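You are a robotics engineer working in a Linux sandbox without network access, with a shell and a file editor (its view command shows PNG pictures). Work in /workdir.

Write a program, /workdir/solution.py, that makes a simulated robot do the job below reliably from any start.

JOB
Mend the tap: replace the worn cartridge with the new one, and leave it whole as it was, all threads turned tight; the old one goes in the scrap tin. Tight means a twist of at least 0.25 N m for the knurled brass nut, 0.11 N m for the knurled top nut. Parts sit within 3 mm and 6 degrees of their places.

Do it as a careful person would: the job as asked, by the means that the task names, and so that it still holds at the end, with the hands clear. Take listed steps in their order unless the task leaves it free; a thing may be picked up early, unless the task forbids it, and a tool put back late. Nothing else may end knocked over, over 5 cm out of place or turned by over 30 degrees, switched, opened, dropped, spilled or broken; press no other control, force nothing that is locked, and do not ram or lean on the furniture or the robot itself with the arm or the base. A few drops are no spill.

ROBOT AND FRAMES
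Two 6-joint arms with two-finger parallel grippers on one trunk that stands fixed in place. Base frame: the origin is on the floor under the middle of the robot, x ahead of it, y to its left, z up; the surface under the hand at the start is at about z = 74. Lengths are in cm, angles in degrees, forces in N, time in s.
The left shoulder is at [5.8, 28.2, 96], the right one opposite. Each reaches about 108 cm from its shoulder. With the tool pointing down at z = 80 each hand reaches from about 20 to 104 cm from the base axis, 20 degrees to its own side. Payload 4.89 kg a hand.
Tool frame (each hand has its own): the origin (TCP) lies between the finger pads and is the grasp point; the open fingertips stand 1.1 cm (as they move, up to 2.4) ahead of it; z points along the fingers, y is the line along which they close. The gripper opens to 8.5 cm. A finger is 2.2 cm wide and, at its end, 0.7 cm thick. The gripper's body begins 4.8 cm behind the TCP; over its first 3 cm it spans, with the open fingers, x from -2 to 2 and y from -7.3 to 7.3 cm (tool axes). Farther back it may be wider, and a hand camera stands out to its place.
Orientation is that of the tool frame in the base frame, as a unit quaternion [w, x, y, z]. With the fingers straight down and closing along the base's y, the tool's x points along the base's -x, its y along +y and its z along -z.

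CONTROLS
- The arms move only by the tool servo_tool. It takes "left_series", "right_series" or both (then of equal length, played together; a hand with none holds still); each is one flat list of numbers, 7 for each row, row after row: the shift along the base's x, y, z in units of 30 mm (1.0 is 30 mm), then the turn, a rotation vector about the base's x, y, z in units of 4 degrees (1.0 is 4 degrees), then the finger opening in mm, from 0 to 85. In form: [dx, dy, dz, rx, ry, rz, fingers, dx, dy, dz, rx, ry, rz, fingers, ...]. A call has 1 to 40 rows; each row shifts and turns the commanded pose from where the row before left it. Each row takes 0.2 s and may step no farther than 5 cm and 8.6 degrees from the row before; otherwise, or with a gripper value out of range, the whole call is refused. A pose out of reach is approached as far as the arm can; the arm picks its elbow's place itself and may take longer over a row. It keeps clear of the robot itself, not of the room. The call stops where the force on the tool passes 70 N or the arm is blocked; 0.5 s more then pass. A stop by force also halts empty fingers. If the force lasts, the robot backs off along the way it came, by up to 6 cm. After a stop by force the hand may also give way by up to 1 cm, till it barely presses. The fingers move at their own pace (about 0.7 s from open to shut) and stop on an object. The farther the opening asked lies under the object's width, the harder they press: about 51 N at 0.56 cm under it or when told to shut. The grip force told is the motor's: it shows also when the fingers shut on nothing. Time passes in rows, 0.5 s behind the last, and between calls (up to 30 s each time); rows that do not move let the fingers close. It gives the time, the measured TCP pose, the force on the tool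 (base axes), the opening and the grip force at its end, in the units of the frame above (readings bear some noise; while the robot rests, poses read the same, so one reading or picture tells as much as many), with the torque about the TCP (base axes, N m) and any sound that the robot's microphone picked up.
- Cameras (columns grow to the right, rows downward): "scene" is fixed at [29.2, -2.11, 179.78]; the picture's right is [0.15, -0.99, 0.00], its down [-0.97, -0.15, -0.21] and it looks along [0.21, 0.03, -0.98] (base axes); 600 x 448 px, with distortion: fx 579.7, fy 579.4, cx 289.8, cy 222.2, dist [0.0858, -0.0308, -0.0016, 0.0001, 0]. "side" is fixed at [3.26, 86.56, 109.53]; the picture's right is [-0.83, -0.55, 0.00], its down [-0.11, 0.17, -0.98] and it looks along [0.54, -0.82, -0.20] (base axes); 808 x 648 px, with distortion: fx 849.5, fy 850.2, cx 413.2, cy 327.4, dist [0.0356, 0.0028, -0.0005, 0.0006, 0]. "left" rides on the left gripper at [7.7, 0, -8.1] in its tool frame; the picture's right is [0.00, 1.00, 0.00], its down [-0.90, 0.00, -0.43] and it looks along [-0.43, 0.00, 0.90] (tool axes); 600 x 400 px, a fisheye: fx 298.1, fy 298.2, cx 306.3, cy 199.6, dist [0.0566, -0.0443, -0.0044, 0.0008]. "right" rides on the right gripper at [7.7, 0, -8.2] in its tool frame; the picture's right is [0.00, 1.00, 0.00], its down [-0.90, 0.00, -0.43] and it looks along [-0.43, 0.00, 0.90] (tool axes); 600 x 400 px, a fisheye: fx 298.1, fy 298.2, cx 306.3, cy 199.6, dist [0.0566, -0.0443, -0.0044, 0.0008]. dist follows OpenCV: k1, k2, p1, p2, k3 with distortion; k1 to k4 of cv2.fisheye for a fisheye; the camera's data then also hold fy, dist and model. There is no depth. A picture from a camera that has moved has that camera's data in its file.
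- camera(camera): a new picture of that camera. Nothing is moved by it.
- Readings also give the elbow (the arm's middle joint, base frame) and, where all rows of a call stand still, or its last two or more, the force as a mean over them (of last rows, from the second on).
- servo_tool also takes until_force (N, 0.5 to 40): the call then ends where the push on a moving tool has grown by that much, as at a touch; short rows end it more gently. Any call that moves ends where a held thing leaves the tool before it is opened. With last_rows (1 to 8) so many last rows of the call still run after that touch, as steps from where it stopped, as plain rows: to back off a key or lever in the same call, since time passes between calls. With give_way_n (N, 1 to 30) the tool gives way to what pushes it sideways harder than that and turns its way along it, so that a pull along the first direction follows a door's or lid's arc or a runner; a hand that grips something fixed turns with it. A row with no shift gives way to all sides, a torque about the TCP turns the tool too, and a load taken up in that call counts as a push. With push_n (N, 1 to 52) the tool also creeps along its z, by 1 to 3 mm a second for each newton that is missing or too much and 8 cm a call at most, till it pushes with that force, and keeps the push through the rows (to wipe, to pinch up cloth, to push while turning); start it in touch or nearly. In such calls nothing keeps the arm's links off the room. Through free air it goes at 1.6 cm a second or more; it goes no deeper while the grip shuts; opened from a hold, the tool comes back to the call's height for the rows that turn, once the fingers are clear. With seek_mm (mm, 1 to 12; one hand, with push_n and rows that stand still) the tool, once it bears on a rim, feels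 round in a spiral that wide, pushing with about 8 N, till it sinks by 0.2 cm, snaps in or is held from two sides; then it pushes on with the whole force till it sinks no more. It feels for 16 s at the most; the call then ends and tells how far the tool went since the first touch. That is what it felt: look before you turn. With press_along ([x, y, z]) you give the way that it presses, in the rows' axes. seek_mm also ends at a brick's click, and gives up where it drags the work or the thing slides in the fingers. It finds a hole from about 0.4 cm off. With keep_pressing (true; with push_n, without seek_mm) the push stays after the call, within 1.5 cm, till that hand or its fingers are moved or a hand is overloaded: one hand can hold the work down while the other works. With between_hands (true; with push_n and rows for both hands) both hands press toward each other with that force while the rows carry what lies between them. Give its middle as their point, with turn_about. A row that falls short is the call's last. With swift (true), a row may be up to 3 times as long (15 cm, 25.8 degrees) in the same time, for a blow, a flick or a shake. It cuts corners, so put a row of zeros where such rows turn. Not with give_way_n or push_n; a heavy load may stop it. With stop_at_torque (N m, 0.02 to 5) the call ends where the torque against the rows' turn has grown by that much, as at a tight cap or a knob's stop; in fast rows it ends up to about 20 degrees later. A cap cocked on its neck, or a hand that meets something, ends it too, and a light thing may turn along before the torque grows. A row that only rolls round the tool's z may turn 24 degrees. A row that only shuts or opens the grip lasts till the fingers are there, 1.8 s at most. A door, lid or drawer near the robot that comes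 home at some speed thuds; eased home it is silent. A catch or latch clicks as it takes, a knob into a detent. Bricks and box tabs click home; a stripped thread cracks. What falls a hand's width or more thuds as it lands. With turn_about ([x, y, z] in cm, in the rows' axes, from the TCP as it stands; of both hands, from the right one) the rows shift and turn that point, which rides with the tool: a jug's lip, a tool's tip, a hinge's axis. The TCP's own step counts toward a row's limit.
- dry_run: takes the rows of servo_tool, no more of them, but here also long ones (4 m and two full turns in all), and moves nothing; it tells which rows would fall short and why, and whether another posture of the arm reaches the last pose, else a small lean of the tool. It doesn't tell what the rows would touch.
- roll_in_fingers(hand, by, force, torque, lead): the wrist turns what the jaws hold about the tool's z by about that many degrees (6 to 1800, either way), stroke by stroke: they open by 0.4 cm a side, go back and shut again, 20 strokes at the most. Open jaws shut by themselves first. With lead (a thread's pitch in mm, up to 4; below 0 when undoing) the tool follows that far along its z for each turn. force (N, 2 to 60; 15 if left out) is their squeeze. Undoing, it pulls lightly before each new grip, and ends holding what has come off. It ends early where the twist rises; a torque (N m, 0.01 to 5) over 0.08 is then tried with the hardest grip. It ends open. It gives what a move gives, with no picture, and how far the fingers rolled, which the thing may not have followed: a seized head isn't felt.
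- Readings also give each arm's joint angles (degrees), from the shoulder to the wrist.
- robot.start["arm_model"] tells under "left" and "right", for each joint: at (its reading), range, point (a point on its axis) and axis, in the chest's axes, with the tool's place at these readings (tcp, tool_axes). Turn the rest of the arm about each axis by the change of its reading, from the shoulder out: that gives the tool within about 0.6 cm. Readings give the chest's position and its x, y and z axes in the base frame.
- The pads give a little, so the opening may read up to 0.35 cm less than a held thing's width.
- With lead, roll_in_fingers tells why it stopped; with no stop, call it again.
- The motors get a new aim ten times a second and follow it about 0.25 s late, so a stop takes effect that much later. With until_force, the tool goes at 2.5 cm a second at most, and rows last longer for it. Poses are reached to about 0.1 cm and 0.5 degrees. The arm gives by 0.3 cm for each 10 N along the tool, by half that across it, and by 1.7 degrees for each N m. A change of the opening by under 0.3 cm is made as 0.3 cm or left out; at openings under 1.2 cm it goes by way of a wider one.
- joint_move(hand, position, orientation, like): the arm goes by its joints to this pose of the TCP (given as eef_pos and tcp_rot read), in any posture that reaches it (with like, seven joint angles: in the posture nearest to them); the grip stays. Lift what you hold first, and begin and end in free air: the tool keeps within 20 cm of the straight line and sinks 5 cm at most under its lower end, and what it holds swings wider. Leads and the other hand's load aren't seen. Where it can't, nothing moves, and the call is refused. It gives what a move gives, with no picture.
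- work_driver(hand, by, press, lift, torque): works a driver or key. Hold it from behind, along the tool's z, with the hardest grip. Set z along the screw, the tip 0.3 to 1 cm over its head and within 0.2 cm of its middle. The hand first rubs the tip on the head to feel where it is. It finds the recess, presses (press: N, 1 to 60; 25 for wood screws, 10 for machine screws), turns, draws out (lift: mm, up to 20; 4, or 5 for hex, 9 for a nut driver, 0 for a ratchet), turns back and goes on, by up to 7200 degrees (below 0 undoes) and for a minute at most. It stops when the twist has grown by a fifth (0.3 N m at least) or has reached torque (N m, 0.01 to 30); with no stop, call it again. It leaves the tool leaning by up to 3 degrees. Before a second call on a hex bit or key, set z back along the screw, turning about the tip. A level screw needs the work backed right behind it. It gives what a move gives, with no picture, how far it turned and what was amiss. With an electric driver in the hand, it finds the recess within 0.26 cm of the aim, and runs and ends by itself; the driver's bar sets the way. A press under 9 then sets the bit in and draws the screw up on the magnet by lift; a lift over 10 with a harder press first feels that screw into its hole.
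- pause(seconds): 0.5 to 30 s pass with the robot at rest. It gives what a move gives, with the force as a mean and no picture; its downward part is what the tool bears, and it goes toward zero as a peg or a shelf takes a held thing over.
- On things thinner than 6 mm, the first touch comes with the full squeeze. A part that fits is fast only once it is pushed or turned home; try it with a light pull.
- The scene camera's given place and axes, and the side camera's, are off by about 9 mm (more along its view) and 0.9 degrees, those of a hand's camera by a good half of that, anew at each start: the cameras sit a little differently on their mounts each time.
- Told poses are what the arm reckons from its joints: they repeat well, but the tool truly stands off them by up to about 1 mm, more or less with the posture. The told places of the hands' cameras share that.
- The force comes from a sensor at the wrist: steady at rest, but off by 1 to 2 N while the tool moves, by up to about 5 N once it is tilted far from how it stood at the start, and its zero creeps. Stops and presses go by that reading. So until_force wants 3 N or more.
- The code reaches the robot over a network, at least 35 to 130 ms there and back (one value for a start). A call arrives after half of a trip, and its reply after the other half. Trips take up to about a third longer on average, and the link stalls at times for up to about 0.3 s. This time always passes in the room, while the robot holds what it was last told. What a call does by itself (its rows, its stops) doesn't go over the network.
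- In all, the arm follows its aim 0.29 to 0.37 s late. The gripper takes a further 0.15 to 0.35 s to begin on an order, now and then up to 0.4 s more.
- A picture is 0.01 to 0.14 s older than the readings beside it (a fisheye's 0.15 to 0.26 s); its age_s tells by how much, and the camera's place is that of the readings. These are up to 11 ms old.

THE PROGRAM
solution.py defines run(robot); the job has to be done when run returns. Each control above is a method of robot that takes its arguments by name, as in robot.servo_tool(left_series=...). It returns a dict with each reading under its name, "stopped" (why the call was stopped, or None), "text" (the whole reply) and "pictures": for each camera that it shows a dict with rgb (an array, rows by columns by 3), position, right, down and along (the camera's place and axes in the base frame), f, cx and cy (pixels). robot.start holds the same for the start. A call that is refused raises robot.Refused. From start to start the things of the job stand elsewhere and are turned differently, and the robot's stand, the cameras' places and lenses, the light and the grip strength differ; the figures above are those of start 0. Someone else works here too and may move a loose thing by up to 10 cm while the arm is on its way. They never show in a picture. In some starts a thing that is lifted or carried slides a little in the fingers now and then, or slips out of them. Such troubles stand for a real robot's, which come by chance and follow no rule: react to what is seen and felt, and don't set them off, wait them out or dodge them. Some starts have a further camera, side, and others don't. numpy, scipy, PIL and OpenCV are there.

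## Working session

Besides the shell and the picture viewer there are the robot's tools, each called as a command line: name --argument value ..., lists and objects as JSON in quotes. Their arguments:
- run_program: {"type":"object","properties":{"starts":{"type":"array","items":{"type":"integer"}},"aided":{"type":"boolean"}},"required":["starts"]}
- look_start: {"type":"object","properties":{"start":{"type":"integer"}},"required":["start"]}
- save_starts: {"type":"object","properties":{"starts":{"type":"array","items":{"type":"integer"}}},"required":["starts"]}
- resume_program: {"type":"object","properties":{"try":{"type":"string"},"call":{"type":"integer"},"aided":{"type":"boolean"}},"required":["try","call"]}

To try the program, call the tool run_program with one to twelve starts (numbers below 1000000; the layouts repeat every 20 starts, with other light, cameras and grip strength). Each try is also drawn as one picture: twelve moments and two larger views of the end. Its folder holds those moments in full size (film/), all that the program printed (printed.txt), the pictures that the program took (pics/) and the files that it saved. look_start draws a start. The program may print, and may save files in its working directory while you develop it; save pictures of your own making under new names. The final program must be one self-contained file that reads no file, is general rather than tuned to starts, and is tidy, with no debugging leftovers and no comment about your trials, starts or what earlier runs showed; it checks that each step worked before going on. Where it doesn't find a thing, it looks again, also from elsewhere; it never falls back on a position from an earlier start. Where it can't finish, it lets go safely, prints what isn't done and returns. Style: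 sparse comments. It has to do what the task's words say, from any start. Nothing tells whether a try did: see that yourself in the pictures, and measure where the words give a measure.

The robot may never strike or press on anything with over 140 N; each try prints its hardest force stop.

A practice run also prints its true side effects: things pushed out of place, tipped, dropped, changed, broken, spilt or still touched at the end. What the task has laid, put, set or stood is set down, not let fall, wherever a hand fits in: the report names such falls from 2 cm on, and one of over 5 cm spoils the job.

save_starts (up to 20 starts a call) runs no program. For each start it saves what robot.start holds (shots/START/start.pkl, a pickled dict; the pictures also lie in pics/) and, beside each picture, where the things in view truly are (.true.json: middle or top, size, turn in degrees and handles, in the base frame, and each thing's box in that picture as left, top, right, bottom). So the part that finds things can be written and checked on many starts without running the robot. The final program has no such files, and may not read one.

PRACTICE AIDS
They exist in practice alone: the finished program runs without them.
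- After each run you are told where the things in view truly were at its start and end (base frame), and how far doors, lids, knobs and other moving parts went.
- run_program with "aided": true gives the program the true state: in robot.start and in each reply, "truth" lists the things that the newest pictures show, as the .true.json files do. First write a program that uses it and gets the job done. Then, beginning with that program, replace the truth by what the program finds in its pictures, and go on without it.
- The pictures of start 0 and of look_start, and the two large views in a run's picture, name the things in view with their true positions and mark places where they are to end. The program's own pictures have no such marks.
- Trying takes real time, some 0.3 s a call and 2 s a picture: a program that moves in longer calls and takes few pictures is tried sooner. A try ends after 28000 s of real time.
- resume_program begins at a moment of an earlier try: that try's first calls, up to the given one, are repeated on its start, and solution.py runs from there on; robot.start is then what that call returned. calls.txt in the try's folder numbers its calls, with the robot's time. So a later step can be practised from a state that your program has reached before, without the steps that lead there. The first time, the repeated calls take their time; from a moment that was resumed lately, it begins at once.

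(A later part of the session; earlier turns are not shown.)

run_program --starts '[116,111,103,105,107,108,110,117]'

```text
start 116: the program ran to its end; ended at 1020 s after 584 calls; force stops 0; side effects: none; picture: runs/024_start116/film.png
truly, at the start (base frame, cm): new cartridge middle [69.8, 5.5, 78.6], turned 42.0 degrees; chrome handle middle [74.8, 3.0, 86.0], turned -90.0 degrees; chrome dome middle [78.0, 3.0, 83.3], turned -90.0 degrees; knurled top nut middle [78.0, 3.0, 87.7], turned -90.0 degrees; scrap tin top [72.0, -14.5, 74.4], turned -90.0 degrees; teal mailer left front ear middle [67.1, -35.5, 74.1], turned to -0.0 degrees (shut 90.0, open 0.0); teal mailer left wall top middle [75.6, -31.4, 74.1], turned to 0.0 degrees (shut 90.0, open 0.0); teal mailer left inner wall middle [75.6, -28.2, 74.1], turned to 0.0 degrees (shut 90.0, open 0.0); teal mailer left outer wall middle [75.6, -34.7, 74.1], turned to -0.0 degrees (shut 90.0, open 0.0); scrap tin middle [72.0, -14.5, 75.4], turned -90.0 degrees; teal mailer front wall middle [67.0, -47.0, 74.1], turned to 0.0 degrees (shut 90.0, open 0.0); teal mailer left back ear middle [84.1, -35.5, 74.1], turned to 0.0 degrees (shut 90.0, open 0.0); leaflet middle [81.8, 33.4, 88.3], turned -104.0 degrees; teal mailer middle [75.6, -47.0, 74.1], turned -90.0 degrees; wall lamp plug middle [94.8, 36.2, 112.2], turned -90.0 degrees; teal mailer back wall middle [84.2, -47.0, 74.1], turned to -0.0 degrees (shut 90.0, open 0.0)
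truly, at the end (base frame, cm): new cartridge middle [77.9, 3.0, 83.1], turned -90.0 degrees; chrome handle middle [74.8, 3.0, 86.0], turned -90.0 degrees; chrome dome middle [78.0, 3.0, 83.3], turned -90.0 degrees; knurled top nut middle [78.0, 3.0, 87.7], turned -5.0 degrees; worn cartridge middle [71.8, -14.6, 79.0], turned -76.0 degrees; scrap tin top [72.0, -14.5, 74.4], turned -90.0 degrees; scrap tin middle [72.0, -14.5, 75.4], turned -90.0 degrees; teal mailer left inner wall middle [75.6, -28.2, 74.1], turned to 0.0 degrees (shut 90.0, open 0.0); teal mailer left wall top middle [75.6, -31.4, 74.1], turned to 0.0 degrees (shut 90.0, open 0.0); teal mailer left outer wall middle [75.6, -34.7, 74.1], turned to -0.0 degrees (shut 90.0, open 0.0); teal mailer left front ear middle [67.1, -35.5, 74.1], turned to -0.0 degrees (shut 90.0, open 0.0); teal mailer left back ear middle [84.1, -35.5, 74.1], turned to 0.0 degrees (shut 90.0, open 0.0)
truly, parts that move: teal mailer left front ear turns from 90 (shut) to 0 (open) degrees: -0 at the start, -0 to -0 on the way, -0 at the end; teal mailer left wall top turns from 90 (shut) to 0 (open) degrees: 0 at the start, 0 to 0 on the way, 0 at the end; teal mailer left inner wall turns from 90 (shut) to 0 (open) degrees: 0 at the start, 0 to 0 on the way, 0 at the end; teal mailer left outer wall turns from 90 (shut) to 0 (open) degrees: -0 at the start, -0 to -0 on the way, -0 at the end; teal mailer front wall turns from 90 (shut) to 0 (open) degrees: 0 at the start, 0 to 0 on the way, 0 at the end; teal mailer left back ear turns from 90 (shut) to 0 (open) degrees: 0 at the start, 0 to 0 on the way, 0 at the end; teal mailer back wall turns from 90 (shut) to 0 (open) degrees: -0 at the start, -0 to -0 on the way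, -0 at the end; teal mailer left lid wing turns from 90 (shut) to 0 (open) degrees: 0 at the start, 0 to 0 on the way, 0 at the end
trying again: the hand has no room where it should go
trying again: the hand has no room where it should go
The tap is mended.

start 111: the program ran to its end; ended at 1406 s after 713 calls; force stops 0; side effects: none; picture: runs/024_start111/film.png
truly, at the start (base frame, cm): new cartridge middle [74.5, 7.3, 78.6], turned 160.0 degrees; chrome handle middle [79.8, 3.0, 86.0], turned -90.0 degrees; chrome dome middle [83.0, 3.0, 83.3], turned -90.0 degrees; knurled top nut middle [83.0, 3.0, 87.7], turned -90.0 degrees; scrap tin top [77.0, -14.5, 74.4], turned -90.0 degrees; leaflet middle [87.3, 33.8, 88.3], turned -101.0 degrees; scrap tin middle [77.0, -14.5, 75.4], turned -90.0 degrees; teal mailer left front ear middle [72.1, -35.5, 74.1], turned to -0.0 degrees (shut 90.0, open 0.0)
truly, at the end (base frame, cm): new cartridge middle [82.9, 3.0, 83.1], turned -90.0 degrees; chrome handle middle [79.7, 3.0, 85.8], turned -90.0 degrees; chrome dome middle [83.0, 3.0, 83.5], turned -92.0 degrees; knurled top nut middle [74.1, 2.8, 74.8], turned 4.0 degrees; worn cartridge middle [76.0, -13.6, 79.0], turned -75.0 degrees; scrap tin top [77.0, -14.5, 74.4], turned -90.0 degrees; scrap tin middle [77.0, -14.5, 75.4], turned -90.0 degrees; teal mailer left inner wall middle [80.6, -28.2, 74.1], turned to 0.0 degrees (shut 90.0, open 0.0); teal mailer left wall top middle [80.6, -31.4, 74.1], turned to 0.0 degrees (shut 90.0, open 0.0); teal mailer left outer wall middle [80.6, -34.7, 74.1], turned to -0.0 degrees (shut 90.0, open 0.0); teal mailer left front ear middle [72.1, -35.5, 74.1], turned to -0.0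 degrees (shut 90.0, open 0.0); teal mailer left back ear middle [89.1, -35.5, 74.1], turned to 0.0 degrees (shut 90.0, open 0.0); leaflet middle [87.3, 33.8, 88.3], turned -101.0 degrees; teal mailer left lid wing middle [97.7, -36.7, 74.1], turned to 0.0 degrees (shut 90.0, open 0.0)
truly, parts that move: teal mailer left front ear turns from 90 (shut) to 0 (open) degrees: -0 at the start, -0 to -0 on the way, -0 at the end; teal mailer left inner wall turns from 90 (shut) to 0 (open) degrees: 0 at the start, 0 to 0 on the way, 0 at the end; teal mailer left wall top turns from 90 (shut) to 0 (open) degrees: 0 at the start, 0 to 0 on the way, 0 at the end; teal mailer left outer wall turns from 90 (shut) to 0 (open) degrees: -0 at the start, -0 to -0 on the way, -0 at the end; teal mailer left back ear turns from 90 (shut) to 0 (open) degrees: 0 at the start, 0 to 0 on the way, 0 at the end; teal mailer left lid wing turns from 90 (shut) to 0 (open) degrees: 0 at the start, 0 to 0 on the way, 0 at the end; teal mailer front wall turns from 90 (shut) to 0 (open) degrees: 0 at the start, 0 to 0 on the way, 0 at the end; teal mailer back wall turns from 90 (shut) to 0 (open) degrees: -0 at the start, -0 to -0 on the way, -0 at the end
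trying again: the top nut is not in the fingers as it should be
trying again: the top nut is not to be seen
trying again: the top nut is not to be seen
trying again: the top nut is not to be seen
trying again: the top nut is not to be seen
trying again: the top nut is not to be seen
trying again: the top nut is not to be seen
Stopped: too many setbacks. Not done: fit the top nut; check the scrap tin.

start 103: the program ran to its end; ended at 979 s after 547 calls; force stops 0; side effects: none; picture: runs/024_start103/film.png
truly, at the start (base frame, cm): new cartridge middle [72.2, 15.6, 78.6], turned 98.0 degrees; chrome handle middle [79.8, 8.0, 86.0], turned -90.0 degrees; chrome dome middle [83.0, 8.0, 83.3], turned -90.0 degrees; knurled top nut middle [83.0, 8.0, 87.7], turned -90.0 degrees; scrap tin top [77.0, -9.5, 74.4], turned -90.0 degrees; teal mailer left front ear middle [72.1, -30.5, 74.1], turned to -0.0 degrees (shut 90.0, open 0.0); wall lamp plug middle [99.8, 41.2, 112.2], turned -90.0 degrees; scrap tin middle [77.0, -9.5, 75.4], turned -90.0 degrees; leaflet middle [91.7, 38.4, 88.3], turned -92.0 degrees; teal mailer left inner wall middle [80.6, -23.2, 74.1], turned to 0.0 degrees (shut 90.0, open 0.0); teal mailer left wall top middle [80.6, -26.4, 74.1], turned to 0.0 degrees (shut 90.0, open 0.0); teal mailer front wall middle [72.0, -42.0, 74.1], turned to 0.0 degrees (shut 90.0, open 0.0); teal mailer left outer wall middle [80.6, -29.7, 74.1], turned to -0.0 degrees (shut 90.0, open 0.0); wall lamp cord middle [99.5, 34.5, 134.3]
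truly, at the end (base frame, cm): new cartridge middle [82.8, 7.9, 83.1], turned -91.0 degrees; chrome handle middle [79.8, 7.9, 86.0], turned -91.0 degrees; chrome dome middle [83.0, 8.0, 83.3], turned -90.0 degrees; knurled top nut middle [83.0, 8.0, 87.7], turned 143.0 degrees; worn cartridge middle [76.9, -9.6, 79.0], turned -75.0 degrees; scrap tin top [77.0, -9.5, 74.4], turned -90.0 degrees; scrap tin middle [77.0, -9.5, 75.4], turned -90.0 degrees; teal mailer left inner wall middle [80.6, -23.2, 74.1], turned to 0.0 degrees (shut 90.0, open 0.0); teal mailer left wall top middle [80.6, -26.4, 74.1], turned to 0.0 degrees (shut 90.0, open 0.0); teal mailer left front ear middle [72.1, -30.5, 74.1], turned to -0.0 degrees (shut 90.0, open 0.0); teal mailer left outer wall middle [80.6, -29.7, 74.1], turned to -0.0 degrees (shut 90.0, open 0.0); teal mailer left back ear middle [89.1, -30.5, 74.1], turned to 0.0 degrees (shut 90.0, open 0.0)
truly, parts that move: teal mailer left front ear turns from 90 (shut) to 0 (open) degrees: -0 at the start, -0 to -0 on the way, -0 at the end; teal mailer left inner wall turns from 90 (shut) to 0 (open) degrees: 0 at the start, 0 to 0 on the way, 0 at the end; teal mailer left wall top turns from 90 (shut) to 0 (open) degrees: 0 at the start, 0 to 0 on the way, 0 at the end; teal mailer front wall turns from 90 (shut) to 0 (open) degrees: 0 at the start, 0 to 0 on the way, 0 at the end; teal mailer left outer wall turns from 90 (shut) to 0 (open) degrees: -0 at the start, -0 to -0 on the way, -0 at the end; teal mailer left back ear turns from 90 (shut) to 0 (open) degrees: 0 at the start, 0 to 0 on the way, 0 at the end; teal mailer left lid wing turns from 90 (shut) to 0 (open) degrees: 0 at the start, 0 to 0 on the way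, 0 at the end
trying again: the handle is not in the fingers as it should be
The tap is mended.

start 105: the program ran to its end; ended at 912 s after 546 calls; force stops 0; side effects: none; picture: runs/024_start105/film.png
truly, at the start (base frame, cm): new cartridge middle [92.8, -0.7, 78.6], turned 143.0 degrees; chrome handle middle [79.7, 8.0, 86.0], turned -90.0 degrees; chrome dome middle [83.0, 8.0, 83.3], turned -90.0 degrees; knurled top nut middle [83.0, 8.0, 87.7], turned -90.0 degrees; scrap tin top [77.0, -9.5, 74.4], turned -90.0 degrees; wall lamp plug middle [99.7, 41.2, 112.2], turned -90.0 degrees; leaflet middle [86.8, 39.4, 88.3], turned -82.0 degrees; scrap tin middle [77.0, -9.5, 75.4], turned -90.0 degrees; teal mailer left front ear middle [72.1, -30.5, 74.1], turned to -0.0 degrees (shut 90.0, open 0.0)
truly, at the end (base frame, cm): new cartridge middle [82.9, 8.0, 83.1], turned -91.0 degrees; chrome handle middle [79.9, 8.0, 86.0], turned -91.0 degrees; chrome dome middle [83.0, 8.0, 83.3], turned -89.0 degrees; knurled top nut middle [83.0, 8.0, 87.7], turned -65.0 degrees; worn cartridge middle [76.8, -9.5, 79.0], turned -76.0 degrees; scrap tin top [77.0, -9.5, 74.4], turned -90.0 degrees; scrap tin middle [77.0, -9.5, 75.4], turned -90.0 degrees; teal mailer left inner wall middle [80.6, -23.2, 74.1], turned to 0.0 degrees (shut 90.0, open 0.0); teal mailer left wall top middle [80.6, -26.4, 74.1], turned to 0.0 degrees (shut 90.0, open 0.0); teal mailer left outer wall middle [80.6, -29.7, 74.1], turned to -0.0 degrees (shut 90.0, open 0.0); teal mailer left front ear middle [72.1, -30.5, 74.1], turned to -0.0 degrees (shut 90.0, open 0.0)
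truly, parts that move: teal mailer left front ear turns from 90 (shut) to 0 (open) degrees: -0 at the start, -0 to -0 on the way, -0 at the end; teal mailer left inner wall turns from 90 (shut) to 0 (open) degrees: 0 at the start, 0 to 0 on the way, 0 at the end; teal mailer left wall top turns from 90 (shut) to 0 (open) degrees: 0 at the start, 0 to 0 on the way, 0 at the end; teal mailer left outer wall turns from 90 (shut) to 0 (open) degrees: -0 at the start, -0 to -0 on the way, -0 at the end; teal mailer left back ear turns from 90 (shut) to 0 (open) degrees: 0 at the start, 0 to 0 on the way, 0 at the end; teal mailer left lid wing turns from 90 (shut) to 0 (open) degrees: 0 at the start, 0 to 0 on the way, 0 at the end; teal mailer front wall turns from 90 (shut) to 0 (open) degrees: 0 at the start, 0 to 0 on the way, 0 at the end; teal mailer back wall turns from 90 (shut) to 0 (open) degrees: -0 at the start, -0 to -0 on the way, -0 at the end
The tap is mended.

start 107: the program ran to its end; ended at 917 s after 526 calls; force stops 0; side effects: none; picture: runs/024_start107/film.png
truly, at the start (base frame, cm): new cartridge middle [72.0, 22.5, 78.6], turned -96.0 degrees; chrome handle middle [79.8, 8.0, 86.0], turned -90.0 degrees; chrome dome middle [83.0, 8.0, 83.3], turned -90.0 degrees; knurled top nut middle [83.0, 8.0, 87.7], turned -90.0 degrees; scrap tin top [77.0, -9.5, 74.4], turned -90.0 degrees; teal mailer left front ear middle [72.1, -30.5, 74.1], turned to -0.0 degrees (shut 90.0, open 0.0); scrap tin middle [77.0, -9.5, 75.4], turned -90.0 degrees; teal mailer left inner wall middle [80.6, -23.2, 74.1], turned to 0.0 degrees (shut 90.0, open 0.0); teal mailer left wall top middle [80.6, -26.4, 74.1], turned to 0.0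 degrees (shut 90.0, open 0.0); teal mailer left outer wall middle [80.6, -29.7, 74.1], turned to -0.0 degrees (shut 90.0, open 0.0); wall lamp plug middle [99.8, 41.2, 112.2], turned -90.0 degrees; teal mailer front wall middle [72.0, -42.0, 74.1], turned to 0.0 degrees (shut 90.0, open 0.0); leaflet middle [89.8, 39.8, 88.3], turned -92.0 degrees
truly, at the end (base frame, cm): new cartridge middle [82.9, 7.9, 83.1], turned -90.0 degrees; chrome handle middle [79.8, 8.0, 86.0], turned -91.0 degrees; chrome dome middle [83.0, 8.0, 83.3], turned -91.0 degrees; knurled top nut middle [83.0, 8.0, 87.7], turned -36.0 degrees; worn cartridge middle [76.9, -9.5, 79.0], turned -75.0 degrees; scrap tin top [77.0, -9.5, 74.4], turned -90.0 degrees; scrap tin middle [77.0, -9.5, 75.4], turned -90.0 degrees; teal mailer left inner wall middle [80.6, -23.2, 74.1], turned to 0.0 degrees (shut 90.0, open 0.0); teal mailer left wall top middle [80.6, -26.4, 74.1], turned to 0.0 degrees (shut 90.0, open 0.0); teal mailer left outer wall middle [80.6, -29.7, 74.1], turned to -0.0 degrees (shut 90.0, open 0.0); teal mailer left front ear middle [72.1, -30.5, 74.1], turned to -0.0 degrees (shut 90.0, open 0.0); teal mailer left back ear middle [89.1, -30.5, 74.1], turned to 0.0 degrees (shut 90.0, open 0.0)
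truly, parts that move: teal mailer left front ear turns from 90 (shut) to 0 (open) degrees: -0 at the start, -0 to -0 on the way, -0 at the end; teal mailer left inner wall turns from 90 (shut) to 0 (open) degrees: 0 at the start, 0 to 0 on the way, 0 at the end; teal mailer left wall top turns from 90 (shut) to 0 (open) degrees: 0 at the start, 0 to 0 on the way, 0 at the end; teal mailer left outer wall turns from 90 (shut) to 0 (open) degrees: -0 at the start, -0 to -0 on the way, -0 at the end; teal mailer front wall turns from 90 (shut) to 0 (open) degrees: 0 at the start, 0 to 0 on the way, 0 at the end; teal mailer left back ear turns from 90 (shut) to 0 (open) degrees: 0 at the start, 0 to 0 on the way, 0 at the end; teal mailer left lid wing turns from 90 (shut) to 0 (open) degrees: 0 at the start, 0 to 0 on the way, 0 at the end
The tap is mended.

start 108: the program ran to its end; ended at 880 s after 529 calls; force stops 0; side effects: none; picture: runs/024_start108/film.png
truly, at the start (base frame, cm): new cartridge middle [59.9, 14.5, 78.6], turned 65.0 degrees; chrome handle middle [64.8, 8.0, 86.0], turned -90.0 degrees; chrome dome middle [68.0, 8.0, 83.3], turned -90.0 degrees; knurled top nut middle [68.0, 8.0, 87.7], turned -90.0 degrees; scrap tin top [62.0, -9.5, 74.4], turned -90.0 degrees; leaflet middle [76.7, 39.8, 88.3], turned -92.0 degrees; wall lamp plug middle [84.8, 41.2, 112.2], turned -90.0 degrees; scrap tin middle [62.0, -9.5, 75.4], turned -90.0 degrees; teal mailer left inner wall middle [65.6, -23.2, 74.1], turned to 0.0 degrees (shut 90.0, open 0.0); teal mailer left wall top middle [65.6, -26.4, 74.1], turned to 0.0 degrees (shut 90.0, open 0.0); teal mailer left front ear middle [57.1, -30.5, 74.1], turned to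 -0.0 degrees (shut 90.0, open 0.0); teal mailer left outer wall middle [65.6, -29.7, 74.1], turned to -0.0 degrees (shut 90.0, open 0.0); teal mailer left back ear middle [74.1, -30.5, 74.1], turned to 0.0 degrees (shut 90.0, open 0.0); wall lamp cord middle [84.5, 34.5, 134.3]; teal mailer front wall middle [57.0, -42.0, 74.1], turned to 0.0 degrees (shut 90.0, open 0.0)
truly, at the end (base frame, cm): new cartridge middle [67.9, 8.0, 83.1], turned -91.0 degrees; chrome handle middle [64.8, 8.0, 86.0], turned -91.0 degrees; chrome dome middle [68.0, 8.0, 83.3], turned -90.0 degrees; knurled top nut middle [68.0, 8.0, 87.7], turned -110.0 degrees; worn cartridge middle [61.9, -9.5, 79.0], turned -74.0 degrees; scrap tin top [62.0, -9.5, 74.4], turned -90.0 degrees; scrap tin middle [62.0, -9.5, 75.4], turned -90.0 degrees; teal mailer left inner wall middle [65.6, -23.2, 74.1], turned to 0.0 degrees (shut 90.0, open 0.0); teal mailer left wall top middle [65.6, -26.4, 74.1], turned to 0.0 degrees (shut 90.0, open 0.0); teal mailer left outer wall middle [65.6, -29.7, 74.1], turned to -0.0 degrees (shut 90.0, open 0.0); teal mailer left front ear middle [57.1, -30.5, 74.1], turned to -0.0 degrees (shut 90.0, open 0.0); teal mailer left back ear middle [74.1, -30.5, 74.1], turned to 0.0 degrees (shut 90.0, open 0.0)
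truly, parts that move: teal mailer left inner wall turns from 90 (shut) to 0 (open) degrees: 0 at the start, 0 to 0 on the way, 0 at the end; teal mailer left wall top turns from 90 (shut) to 0 (open) degrees: 0 at the start, 0 to 0 on the way, 0 at the end; teal mailer left front ear turns from 90 (shut) to 0 (open) degrees: -0 at the start, -0 to -0 on the way, -0 at the end; teal mailer left outer wall turns from 90 (shut) to 0 (open) degrees: -0 at the start, -0 to -0 on the way, -0 at the end; teal mailer left back ear turns from 90 (shut) to 0 (open) degrees: 0 at the start, 0 to 0 on the way, 0 at the end; teal mailer front wall turns from 90 (shut) to 0 (open) degrees: 0 at the start, 0 to 0 on the way, 0 at the end; teal mailer left lid wing turns from 90 (shut) to 0 (open) degrees: 0 at the start, 0 to 0 on the way, 0 at the end; teal mailer lid turns from 90 (shut) to 0 (open) degrees: -0 at the start, -0 to -0 on the way, -0 at the end
trying again: it slipped out of the fingers
The tap is mended.

start 110: the program ran to its end; ended at 999 s after 575 calls; force stops 0; side effects: none; picture: runs/024_start110/film.png
truly, at the start (base frame, cm): new cartridge middle [61.7, 23.2, 78.6], turned 131.0 degrees; chrome handle middle [69.8, 13.0, 86.0], turned -90.0 degrees; chrome dome middle [73.0, 13.0, 83.3], turned -90.0 degrees; knurled top nut middle [73.0, 13.0, 87.7], turned -90.0 degrees; scrap tin top [67.0, -4.5, 74.4], turned -90.0 degrees; teal mailer left front ear middle [62.1, -25.5, 74.1], turned to -0.0 degrees (shut 90.0, open 0.0); scrap tin middle [67.0, -4.5, 75.4], turned -90.0 degrees; teal mailer left inner wall middle [70.6, -18.2, 74.1], turned to 0.0 degrees (shut 90.0, open 0.0); teal mailer left wall top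 middle [70.6, -21.4, 74.1], turned to 0.0 degrees (shut 90.0, open 0.0); teal mailer left outer wall middle [70.6, -24.7, 74.1], turned to -0.0 degrees (shut 90.0, open 0.0); wall lamp plug middle [89.8, 46.2, 112.2], turned -90.0 degrees; leaflet middle [77.8, 44.1, 88.3], turned -96.0 degrees; teal mailer front wall middle [62.0, -37.0, 74.1], turned to 0.0 degrees (shut 90.0, open 0.0); teal mailer left back ear middle [79.1, -25.5, 74.1], turned to 0.0 degrees (shut 90.0, open 0.0); wall lamp cord middle [89.5, 39.5, 134.3]; teal mailer middle [70.6, -37.0, 74.1], turned -90.0 degrees
truly, at the end (base frame, cm): new cartridge middle [72.9, 13.0, 83.1], turned -91.0 degrees; chrome handle middle [69.8, 13.0, 86.0], turned -91.0 degrees; chrome dome middle [73.0, 13.0, 83.3], turned -178.0 degrees; knurled top nut middle [73.0, 13.0, 87.7], turned -5.0 degrees; worn cartridge middle [66.9, -4.6, 79.0], turned -75.0 degrees; scrap tin top [67.0, -4.5, 74.4], turned -90.0 degrees; scrap tin middle [67.0, -4.5, 75.4], turned -90.0 degrees; teal mailer left inner wall middle [70.6, -18.2, 74.1], turned to 0.0 degrees (shut 90.0, open 0.0); teal mailer left wall top middle [70.6, -21.4, 74.1], turned to 0.0 degrees (shut 90.0, open 0.0); teal mailer left front ear middle [62.1, -25.5, 74.1], turned to -0.0 degrees (shut 90.0, open 0.0); teal mailer left outer wall middle [70.6, -24.7, 74.1], turned to -0.0 degrees (shut 90.0, open 0.0); teal mailer left back ear middle [79.1, -25.5, 74.1], turned to 0.0 degrees (shut 90.0, open 0.0)
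truly, parts that move: teal mailer left front ear turns from 90 (shut) to 0 (open) degrees: -0 at the start, -0 to -0 on the way, -0 at the end; teal mailer left inner wall turns from 90 (shut) to 0 (open) degrees: 0 at the start, 0 to 0 on the way, 0 at the end; teal mailer left wall top turns from 90 (shut) to 0 (open) degrees: 0 at the start, 0 to 0 on the way, 0 at the end; teal mailer left outer wall turns from 90 (shut) to 0 (open) degrees: -0 at the start, -0 to -0 on the way, -0 at the end; teal mailer front wall turns from 90 (shut) to 0 (open) degrees: 0 at the start, 0 to 0 on the way, 0 at the end; teal mailer left back ear turns from 90 (shut) to 0 (open) degrees: 0 at the start, 0 to 0 on the way, 0 at the end; teal mailer left lid wing turns from 90 (shut) to 0 (open) degrees: 0 at the start, 0 to 0 on the way, 0 at the end; teal mailer back wall turns from 90 (shut) to 0 (open) degrees: -0 at the start, -0 to -0 on the way, -0 at the end
trying again: the dome is not where it was
The tap is mended.

start 117: the program ran to its end; ended at 1740 s after 761 calls; force stops 0; side effects: none; picture: runs/024_start117/film.png
truly, at the start (base frame, cm): new cartridge middle [60.6, -3.7, 78.6], turned -132.0 degrees; chrome handle middle [69.8, 3.0, 86.0], turned -90.0 degrees; chrome dome middle [73.0, 3.0, 83.3], turned -90.0 degrees; knurled top nut middle [73.0, 3.0, 87.7], turned -90.0 degrees; scrap tin top [67.0, -14.5, 74.4], turned -90.0 degrees; leaflet middle [74.4, 31.5, 88.3], turned -98.0 degrees; wall lamp plug middle [89.8, 36.2, 112.2], turned -90.0 degrees; scrap tin middle [67.0, -14.5, 75.4], turned -90.0 degrees; wall lamp cord middle [89.5, 29.5, 134.3]; teal mailer left front ear middle [62.1, -35.5, 74.1], turned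 to -0.0 degrees (shut 90.0, open 0.0); teal mailer left inner wall middle [70.6, -28.2, 74.1], turned to 0.0 degrees (shut 90.0, open 0.0); teal mailer left wall top middle [70.6, -31.4, 74.1], turned to 0.0 degrees (shut 90.0, open 0.0); teal mailer left outer wall middle [70.6, -34.7, 74.1], turned to -0.0 degrees (shut 90.0, open 0.0)
truly, at the end (base frame, cm): new cartridge middle [61.9, -8.1, 77.8], turned -164.0 degrees; red pressure ring middle [68.5, -5.0, 74.5], turned -45.0 degrees; chrome handle middle [78.3, -7.8, 74.9], turned -105.0 degrees; knurled brass nut middle [91.0, -12.6, 75.0], turned -135.0 degrees; chrome dome middle [80.5, -17.0, 75.5], turned -90.0 degrees; knurled top nut middle [83.5, 2.5, 74.8], turned 13.0 degrees; worn cartridge middle [66.9, -14.6, 79.0], turned -74.0 degrees; scrap tin top [67.0, -14.7, 74.4], turned -89.0 degrees; scrap tin middle [67.0, -14.7, 75.4], turned -89.0 degrees; teal mailer left inner wall middle [70.6, -28.2, 74.1], turned to 0.0 degrees (shut 90.0, open 0.0); teal mailer left wall top middle [70.6, -31.4, 74.1], turned to 0.0 degrees (shut 90.0, open 0.0); teal mailer left front ear middle [62.1, -35.5, 74.1], turned to -0.0 degrees (shut 90.0, open 0.0); teal mailer left outer wall middle [70.6, -34.7, 74.1], turned to -0.0 degrees (shut 90.0, open 0.0); teal mailer left back ear middle [79.1, -35.5, 74.1], turned to 0.0 degrees (shut 90.0, open 0.0); teal mailer left lid wing middle [87.7, -36.7, 74.1], turned to 0.0 degrees (shut 90.0, open 0.0); leaflet middle [74.4, 31.5, 88.3], turned -98.0 degrees
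truly, parts that move: teal mailer left front ear turns from 90 (shut) to 0 (open) degrees: -0 at the start, -0 to -0 on the way, -0 at the end; teal mailer left inner wall turns from 90 (shut) to 0 (open) degrees: 0 at the start, 0 to 0 on the way, 0 at the end; teal mailer left wall top turns from 90 (shut) to 0 (open) degrees: 0 at the start, 0 to 0 on the way, 0 at the end; teal mailer left outer wall turns from 90 (shut) to 0 (open) degrees: -0 at the start, -0 to -0 on the way, -0 at the end; teal mailer left back ear turns from 90 (shut) to 0 (open) degrees: 0 at the start, 0 to 0 on the way, 0 at the end; teal mailer left lid wing turns from 90 (shut) to 0 (open) degrees: 0 at the start, 0 to 0 on the way, 0 at the end; teal mailer back wall turns from 90 (shut) to 0 (open) degrees: -0 at the start, -0 to -0 on the way, -0 at the end; teal mailer lid turns from 90 (shut) to 0 (open) degrees: -0 at the start, -0 to -0 on the way, -0 at the end
trying again: it slipped out of the fingers
trying again: the new cartridge is not to be seen
trying again: the new cartridge is not to be seen
trying again: the new cartridge is not to be seen
trying again: the new cartridge is not to be seen
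trying again: the new cartridge is not to be seen
trying again: the new cartridge is not to be seen
Stopped: too many setbacks. Not done: fit the new cartridge; fit the pressure ring; fit the brass nut; fit the dome; fit the handle; fit the top nut; check the scrap tin.
```

```bash
cd /workdir; wc -l src/*.py; cat src/a_base.py
```

```text
  139 src/a_base.py
  205 src/b2_fit.py
  196 src/b_see.py
  146 src/c_arm.py
  188 src/d_bench.py
  817 src/e_job.py
   50 src/z_dev.py
    7 src/z_scen.py
   43 src/z_survey.py
 1791 total
"""Replace the worn cartridge of a mixer tap.

Lengths are in cm, angles in degrees. A hand pose is [x, y, z, yaw, tilt]: at yaw 0 the fingers
close along y with the camera on the robot's side; tilt swings the fingers away from the camera.
"""
from collections import namedtuple
from contextlib import suppress
from functools import cache
from itertools import combinations, product

import cv2
import numpy as np
from scipy import ndimage
from scipy.optimize import least_squares, minimize
from scipy.spatial import cKDTree
from scipy.spatial.transform import Rotation

# seat: underside above the table when fitted; hold: grasp point above the underside;
# profile: (radius, height) round the section, with a corner at each hole or change of colour;
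# twist: torque to tighten to (N m)
Part = namedtuple("Part", "name width height seat hold profile pitch twist", defaults=(0.0, 0.0))
TOP_NUT = Part("top nut", 2.5, 1.5, 12.9, 2.55,
               ((0, 0), (0.35, 0), (1.22, 0), (1.22, 1.38), (1.1, 1.5), (0.82, 1.5), (0, 1.5)), 0.10, 0.19)
HANDLE = Part("handle", 4.0, 1.8, 11.1, 2.45, ((0, 0), (2, 0), (2, 1.65), (1.85, 1.8), (0, 1.8)))
DOME = Part("dome", 5.4, 3.05, 7.85, 2.65,
            ((0, 0), (2.5, 0), (2.7, 0), (2.7, 2.0), (2.6, 2.45), (2.3, 2.85), (1.8, 3.05), (1.32, 3.05), (0, 3.05)))
BRASS_NUT = Part("brass nut", 4.75, 2.1, 8.0, 2.5,
                 ((0, 0), (2.05, 0), (2.37, 0), (2.37, 2.1), (1.25, 2.1), (0, 2.1)), 0.15, 0.40)
RING = Part("pressure ring", 3.3, 1.0, 8.8, 2.55, ((0, 0), (1.27, 0), (1.65, 0), (1.65, 1), (1.27, 1), (0, 1)))
WORN = Part("worn cartridge", 2.4, 9.3, 4.5, 7.1,
            ((0, 0), (1.75, 0), (1.75, 4.25), (1.2, 4.25), (1.2, 6.6), (0.5, 6.6), (0.5, 8), (0.25, 8), (0.25, 9.3), (0, 9.3)))
NEW = WORN._replace(name="new cartridge")
STACK, CARTRIDGES = (TOP_NUT, HANDLE, DOME, BRASS_NUT, RING), (NEW, WORN)
PARTS = CARTRIDGES + STACK
TAP_HEIGHT = 14.4
BADGE = 0.82
SHOULDER, NECK_TOP = 4.3, 6.65
LEVER, LEVER_TIP = (0.63, 1.47), 8.5
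TIN_FLOOR = 0.35

CAMERA = (7.7, 0, -8.2)
HOVER, TAP_HOVER = 6.5, 18.2
YAWS = np.arange(-180.0, 181.0, 15.0)
HANDLE_GRIPS = np.array([0, -15, 15, -28, 28])
VIEWS = ((-14, 16, 38, 0), (-14, -2, 38, 0), (-8, -16, 36, 0), (2, -14, 36, 75), (-20, -22, 36, 0))
SEEN, GLIMPSED = 0.36, 0.27


class Failed(Exception):
    """The job cannot be finished."""


class Setback(Exception):
    """Something is not as expected; the step can be tried again after a fresh look."""


def attitude(yaw, tilt=0.0):
    cy, sy, ct, st = np.cos(np.radians(yaw)), np.sin(np.radians(yaw)), np.cos(np.radians(tilt)), np.sin(np.radians(tilt))
    return np.array([[-cy * ct, -sy, cy * st], [-sy * ct, cy, sy * st], [-st, 0.0, -ct]])


def heading(angle):
    angle = np.radians(angle)
    return np.stack([np.cos(angle), np.sin(angle)], -1)


def bearing(v):
    return np.degrees(np.arctan2(v[1], v[0]))


def wrap(angle, period=360.0):
    return (angle + period / 2) % period - period / 2


def norm(v):
    return np.linalg.norm(v, axis=-1)


def at_height(xy, z):
    xy = np.asarray(xy, float)
    return np.concatenate([xy[..., :2], np.broadcast_to(z, xy.shape[:-1])[..., None]], -1)


def grid(centre, half, step):
    """Points of a square patch, indexed [x, y]."""
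    ticks = np.arange(-round(half / step), round(half / step) + 1) * step
    return np.stack(np.meshgrid(centre[0] + ticks, centre[1] + ticks, indexing="ij"), -1)


class Shot:
    """A picture with its camera; `mount` corrects the camera's told place (cm) and axes (rad)."""

    def __init__(self, data, mount=None):
        self.rgb = np.asarray(data["rgb"])[..., :3]
        self.told_place = np.array(data["position"], float)
        self.told_axes = np.column_stack([data["right"], data["down"], data["along"]]).astype(float)
        self.K = np.array([[data["f"], 0, data["cx"]], [0, data.get("fy", data["f"]), data["cy"]], [0, 0, 1.0]])
        self.fisheye = data.get("model") == "fisheye"
        self.dist = np.array(data.get("dist", np.zeros(5)), float)
        self.correct(np.zeros(6) if mount is None else mount)
        self.edge_map = cache(lambda blur: edge_map(self, blur))

    def correct(self, mount):
        self.place = self.told_place + self.told_axes @ mount[:3]
        self.axes = self.told_axes @ Rotation.from_rotvec(mount[3:]).as_matrix()

    def project(self, points):
        c = (np.asarray(points, float) - self.place) @ self.axes
        r = np.maximum(np.hypot(c[..., 0], c[..., 1]), 1e-9)
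        angle, k = np.arctan2(r, c[..., 2]), self.dist
        if self.fisheye:
            t = angle ** 2
            uv = c[..., :2] * (angle * (1 + t * (k[0] + t * (k[1] + t * (k[2] + t * k[3])))) / r)[..., None]
        else:
            x, y = np.moveaxis(c[..., :2] / np.maximum(c[..., 2:], 1e-3), -1, 0)
            t = x * x + y * y
            gain = 1 + t * (k[0] + t * (k[1] + t * k[4]))
            uv = np.stack([x * gain + 2 * k[2] * x * y + k[3] * (t + 2 * x * x),
                           y * gain + k[2] * (t + 2 * y * y) + 2 * k[3] * x * y], -1)
        pixels = uv * self.K.diagonal()[:2] + self.K[:2, 2]
        return np.where((angle < (1.0 if self.fisheye else 0.75))[..., None], pixels, -99.0)

    def rays(self, pixels):
        undistort = cv2.fisheye.undistortPoints if self.fisheye else cv2.undistortPoints
        xy = undistort(np.array(pixels, float).reshape(-1, 1, 2), self.K, self.dist).reshape(np.shape(pixels))
        return at_height(xy, 1.0) @ self.axes.T

    def on_plane(self, pixels, z):
        ray = self.rays(pixels)
        return self.place + ray * ((z - self.place[2]) / ray[..., 2:])

    def sample(self, points, image=None):
        """Values of the picture, or of a map of its size, at points in space; 0 outside of it."""
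        pixels = self.project(points).astype(np.float32)
        image = np.asarray(self.rgb if image is None else image, np.float32)
        flat = pixels.reshape(-1, 2)
        block = np.pad(flat, ((0, -len(flat) % 1024), (0, 0))).reshape(-1, 1024, 2)
        values = cv2.remap(image, block, None, cv2.INTER_LINEAR)
        return values.reshape(-1, *image.shape[2:])[:len(flat)].reshape(pixels.shape[:-1] + image.shape[2:])
```

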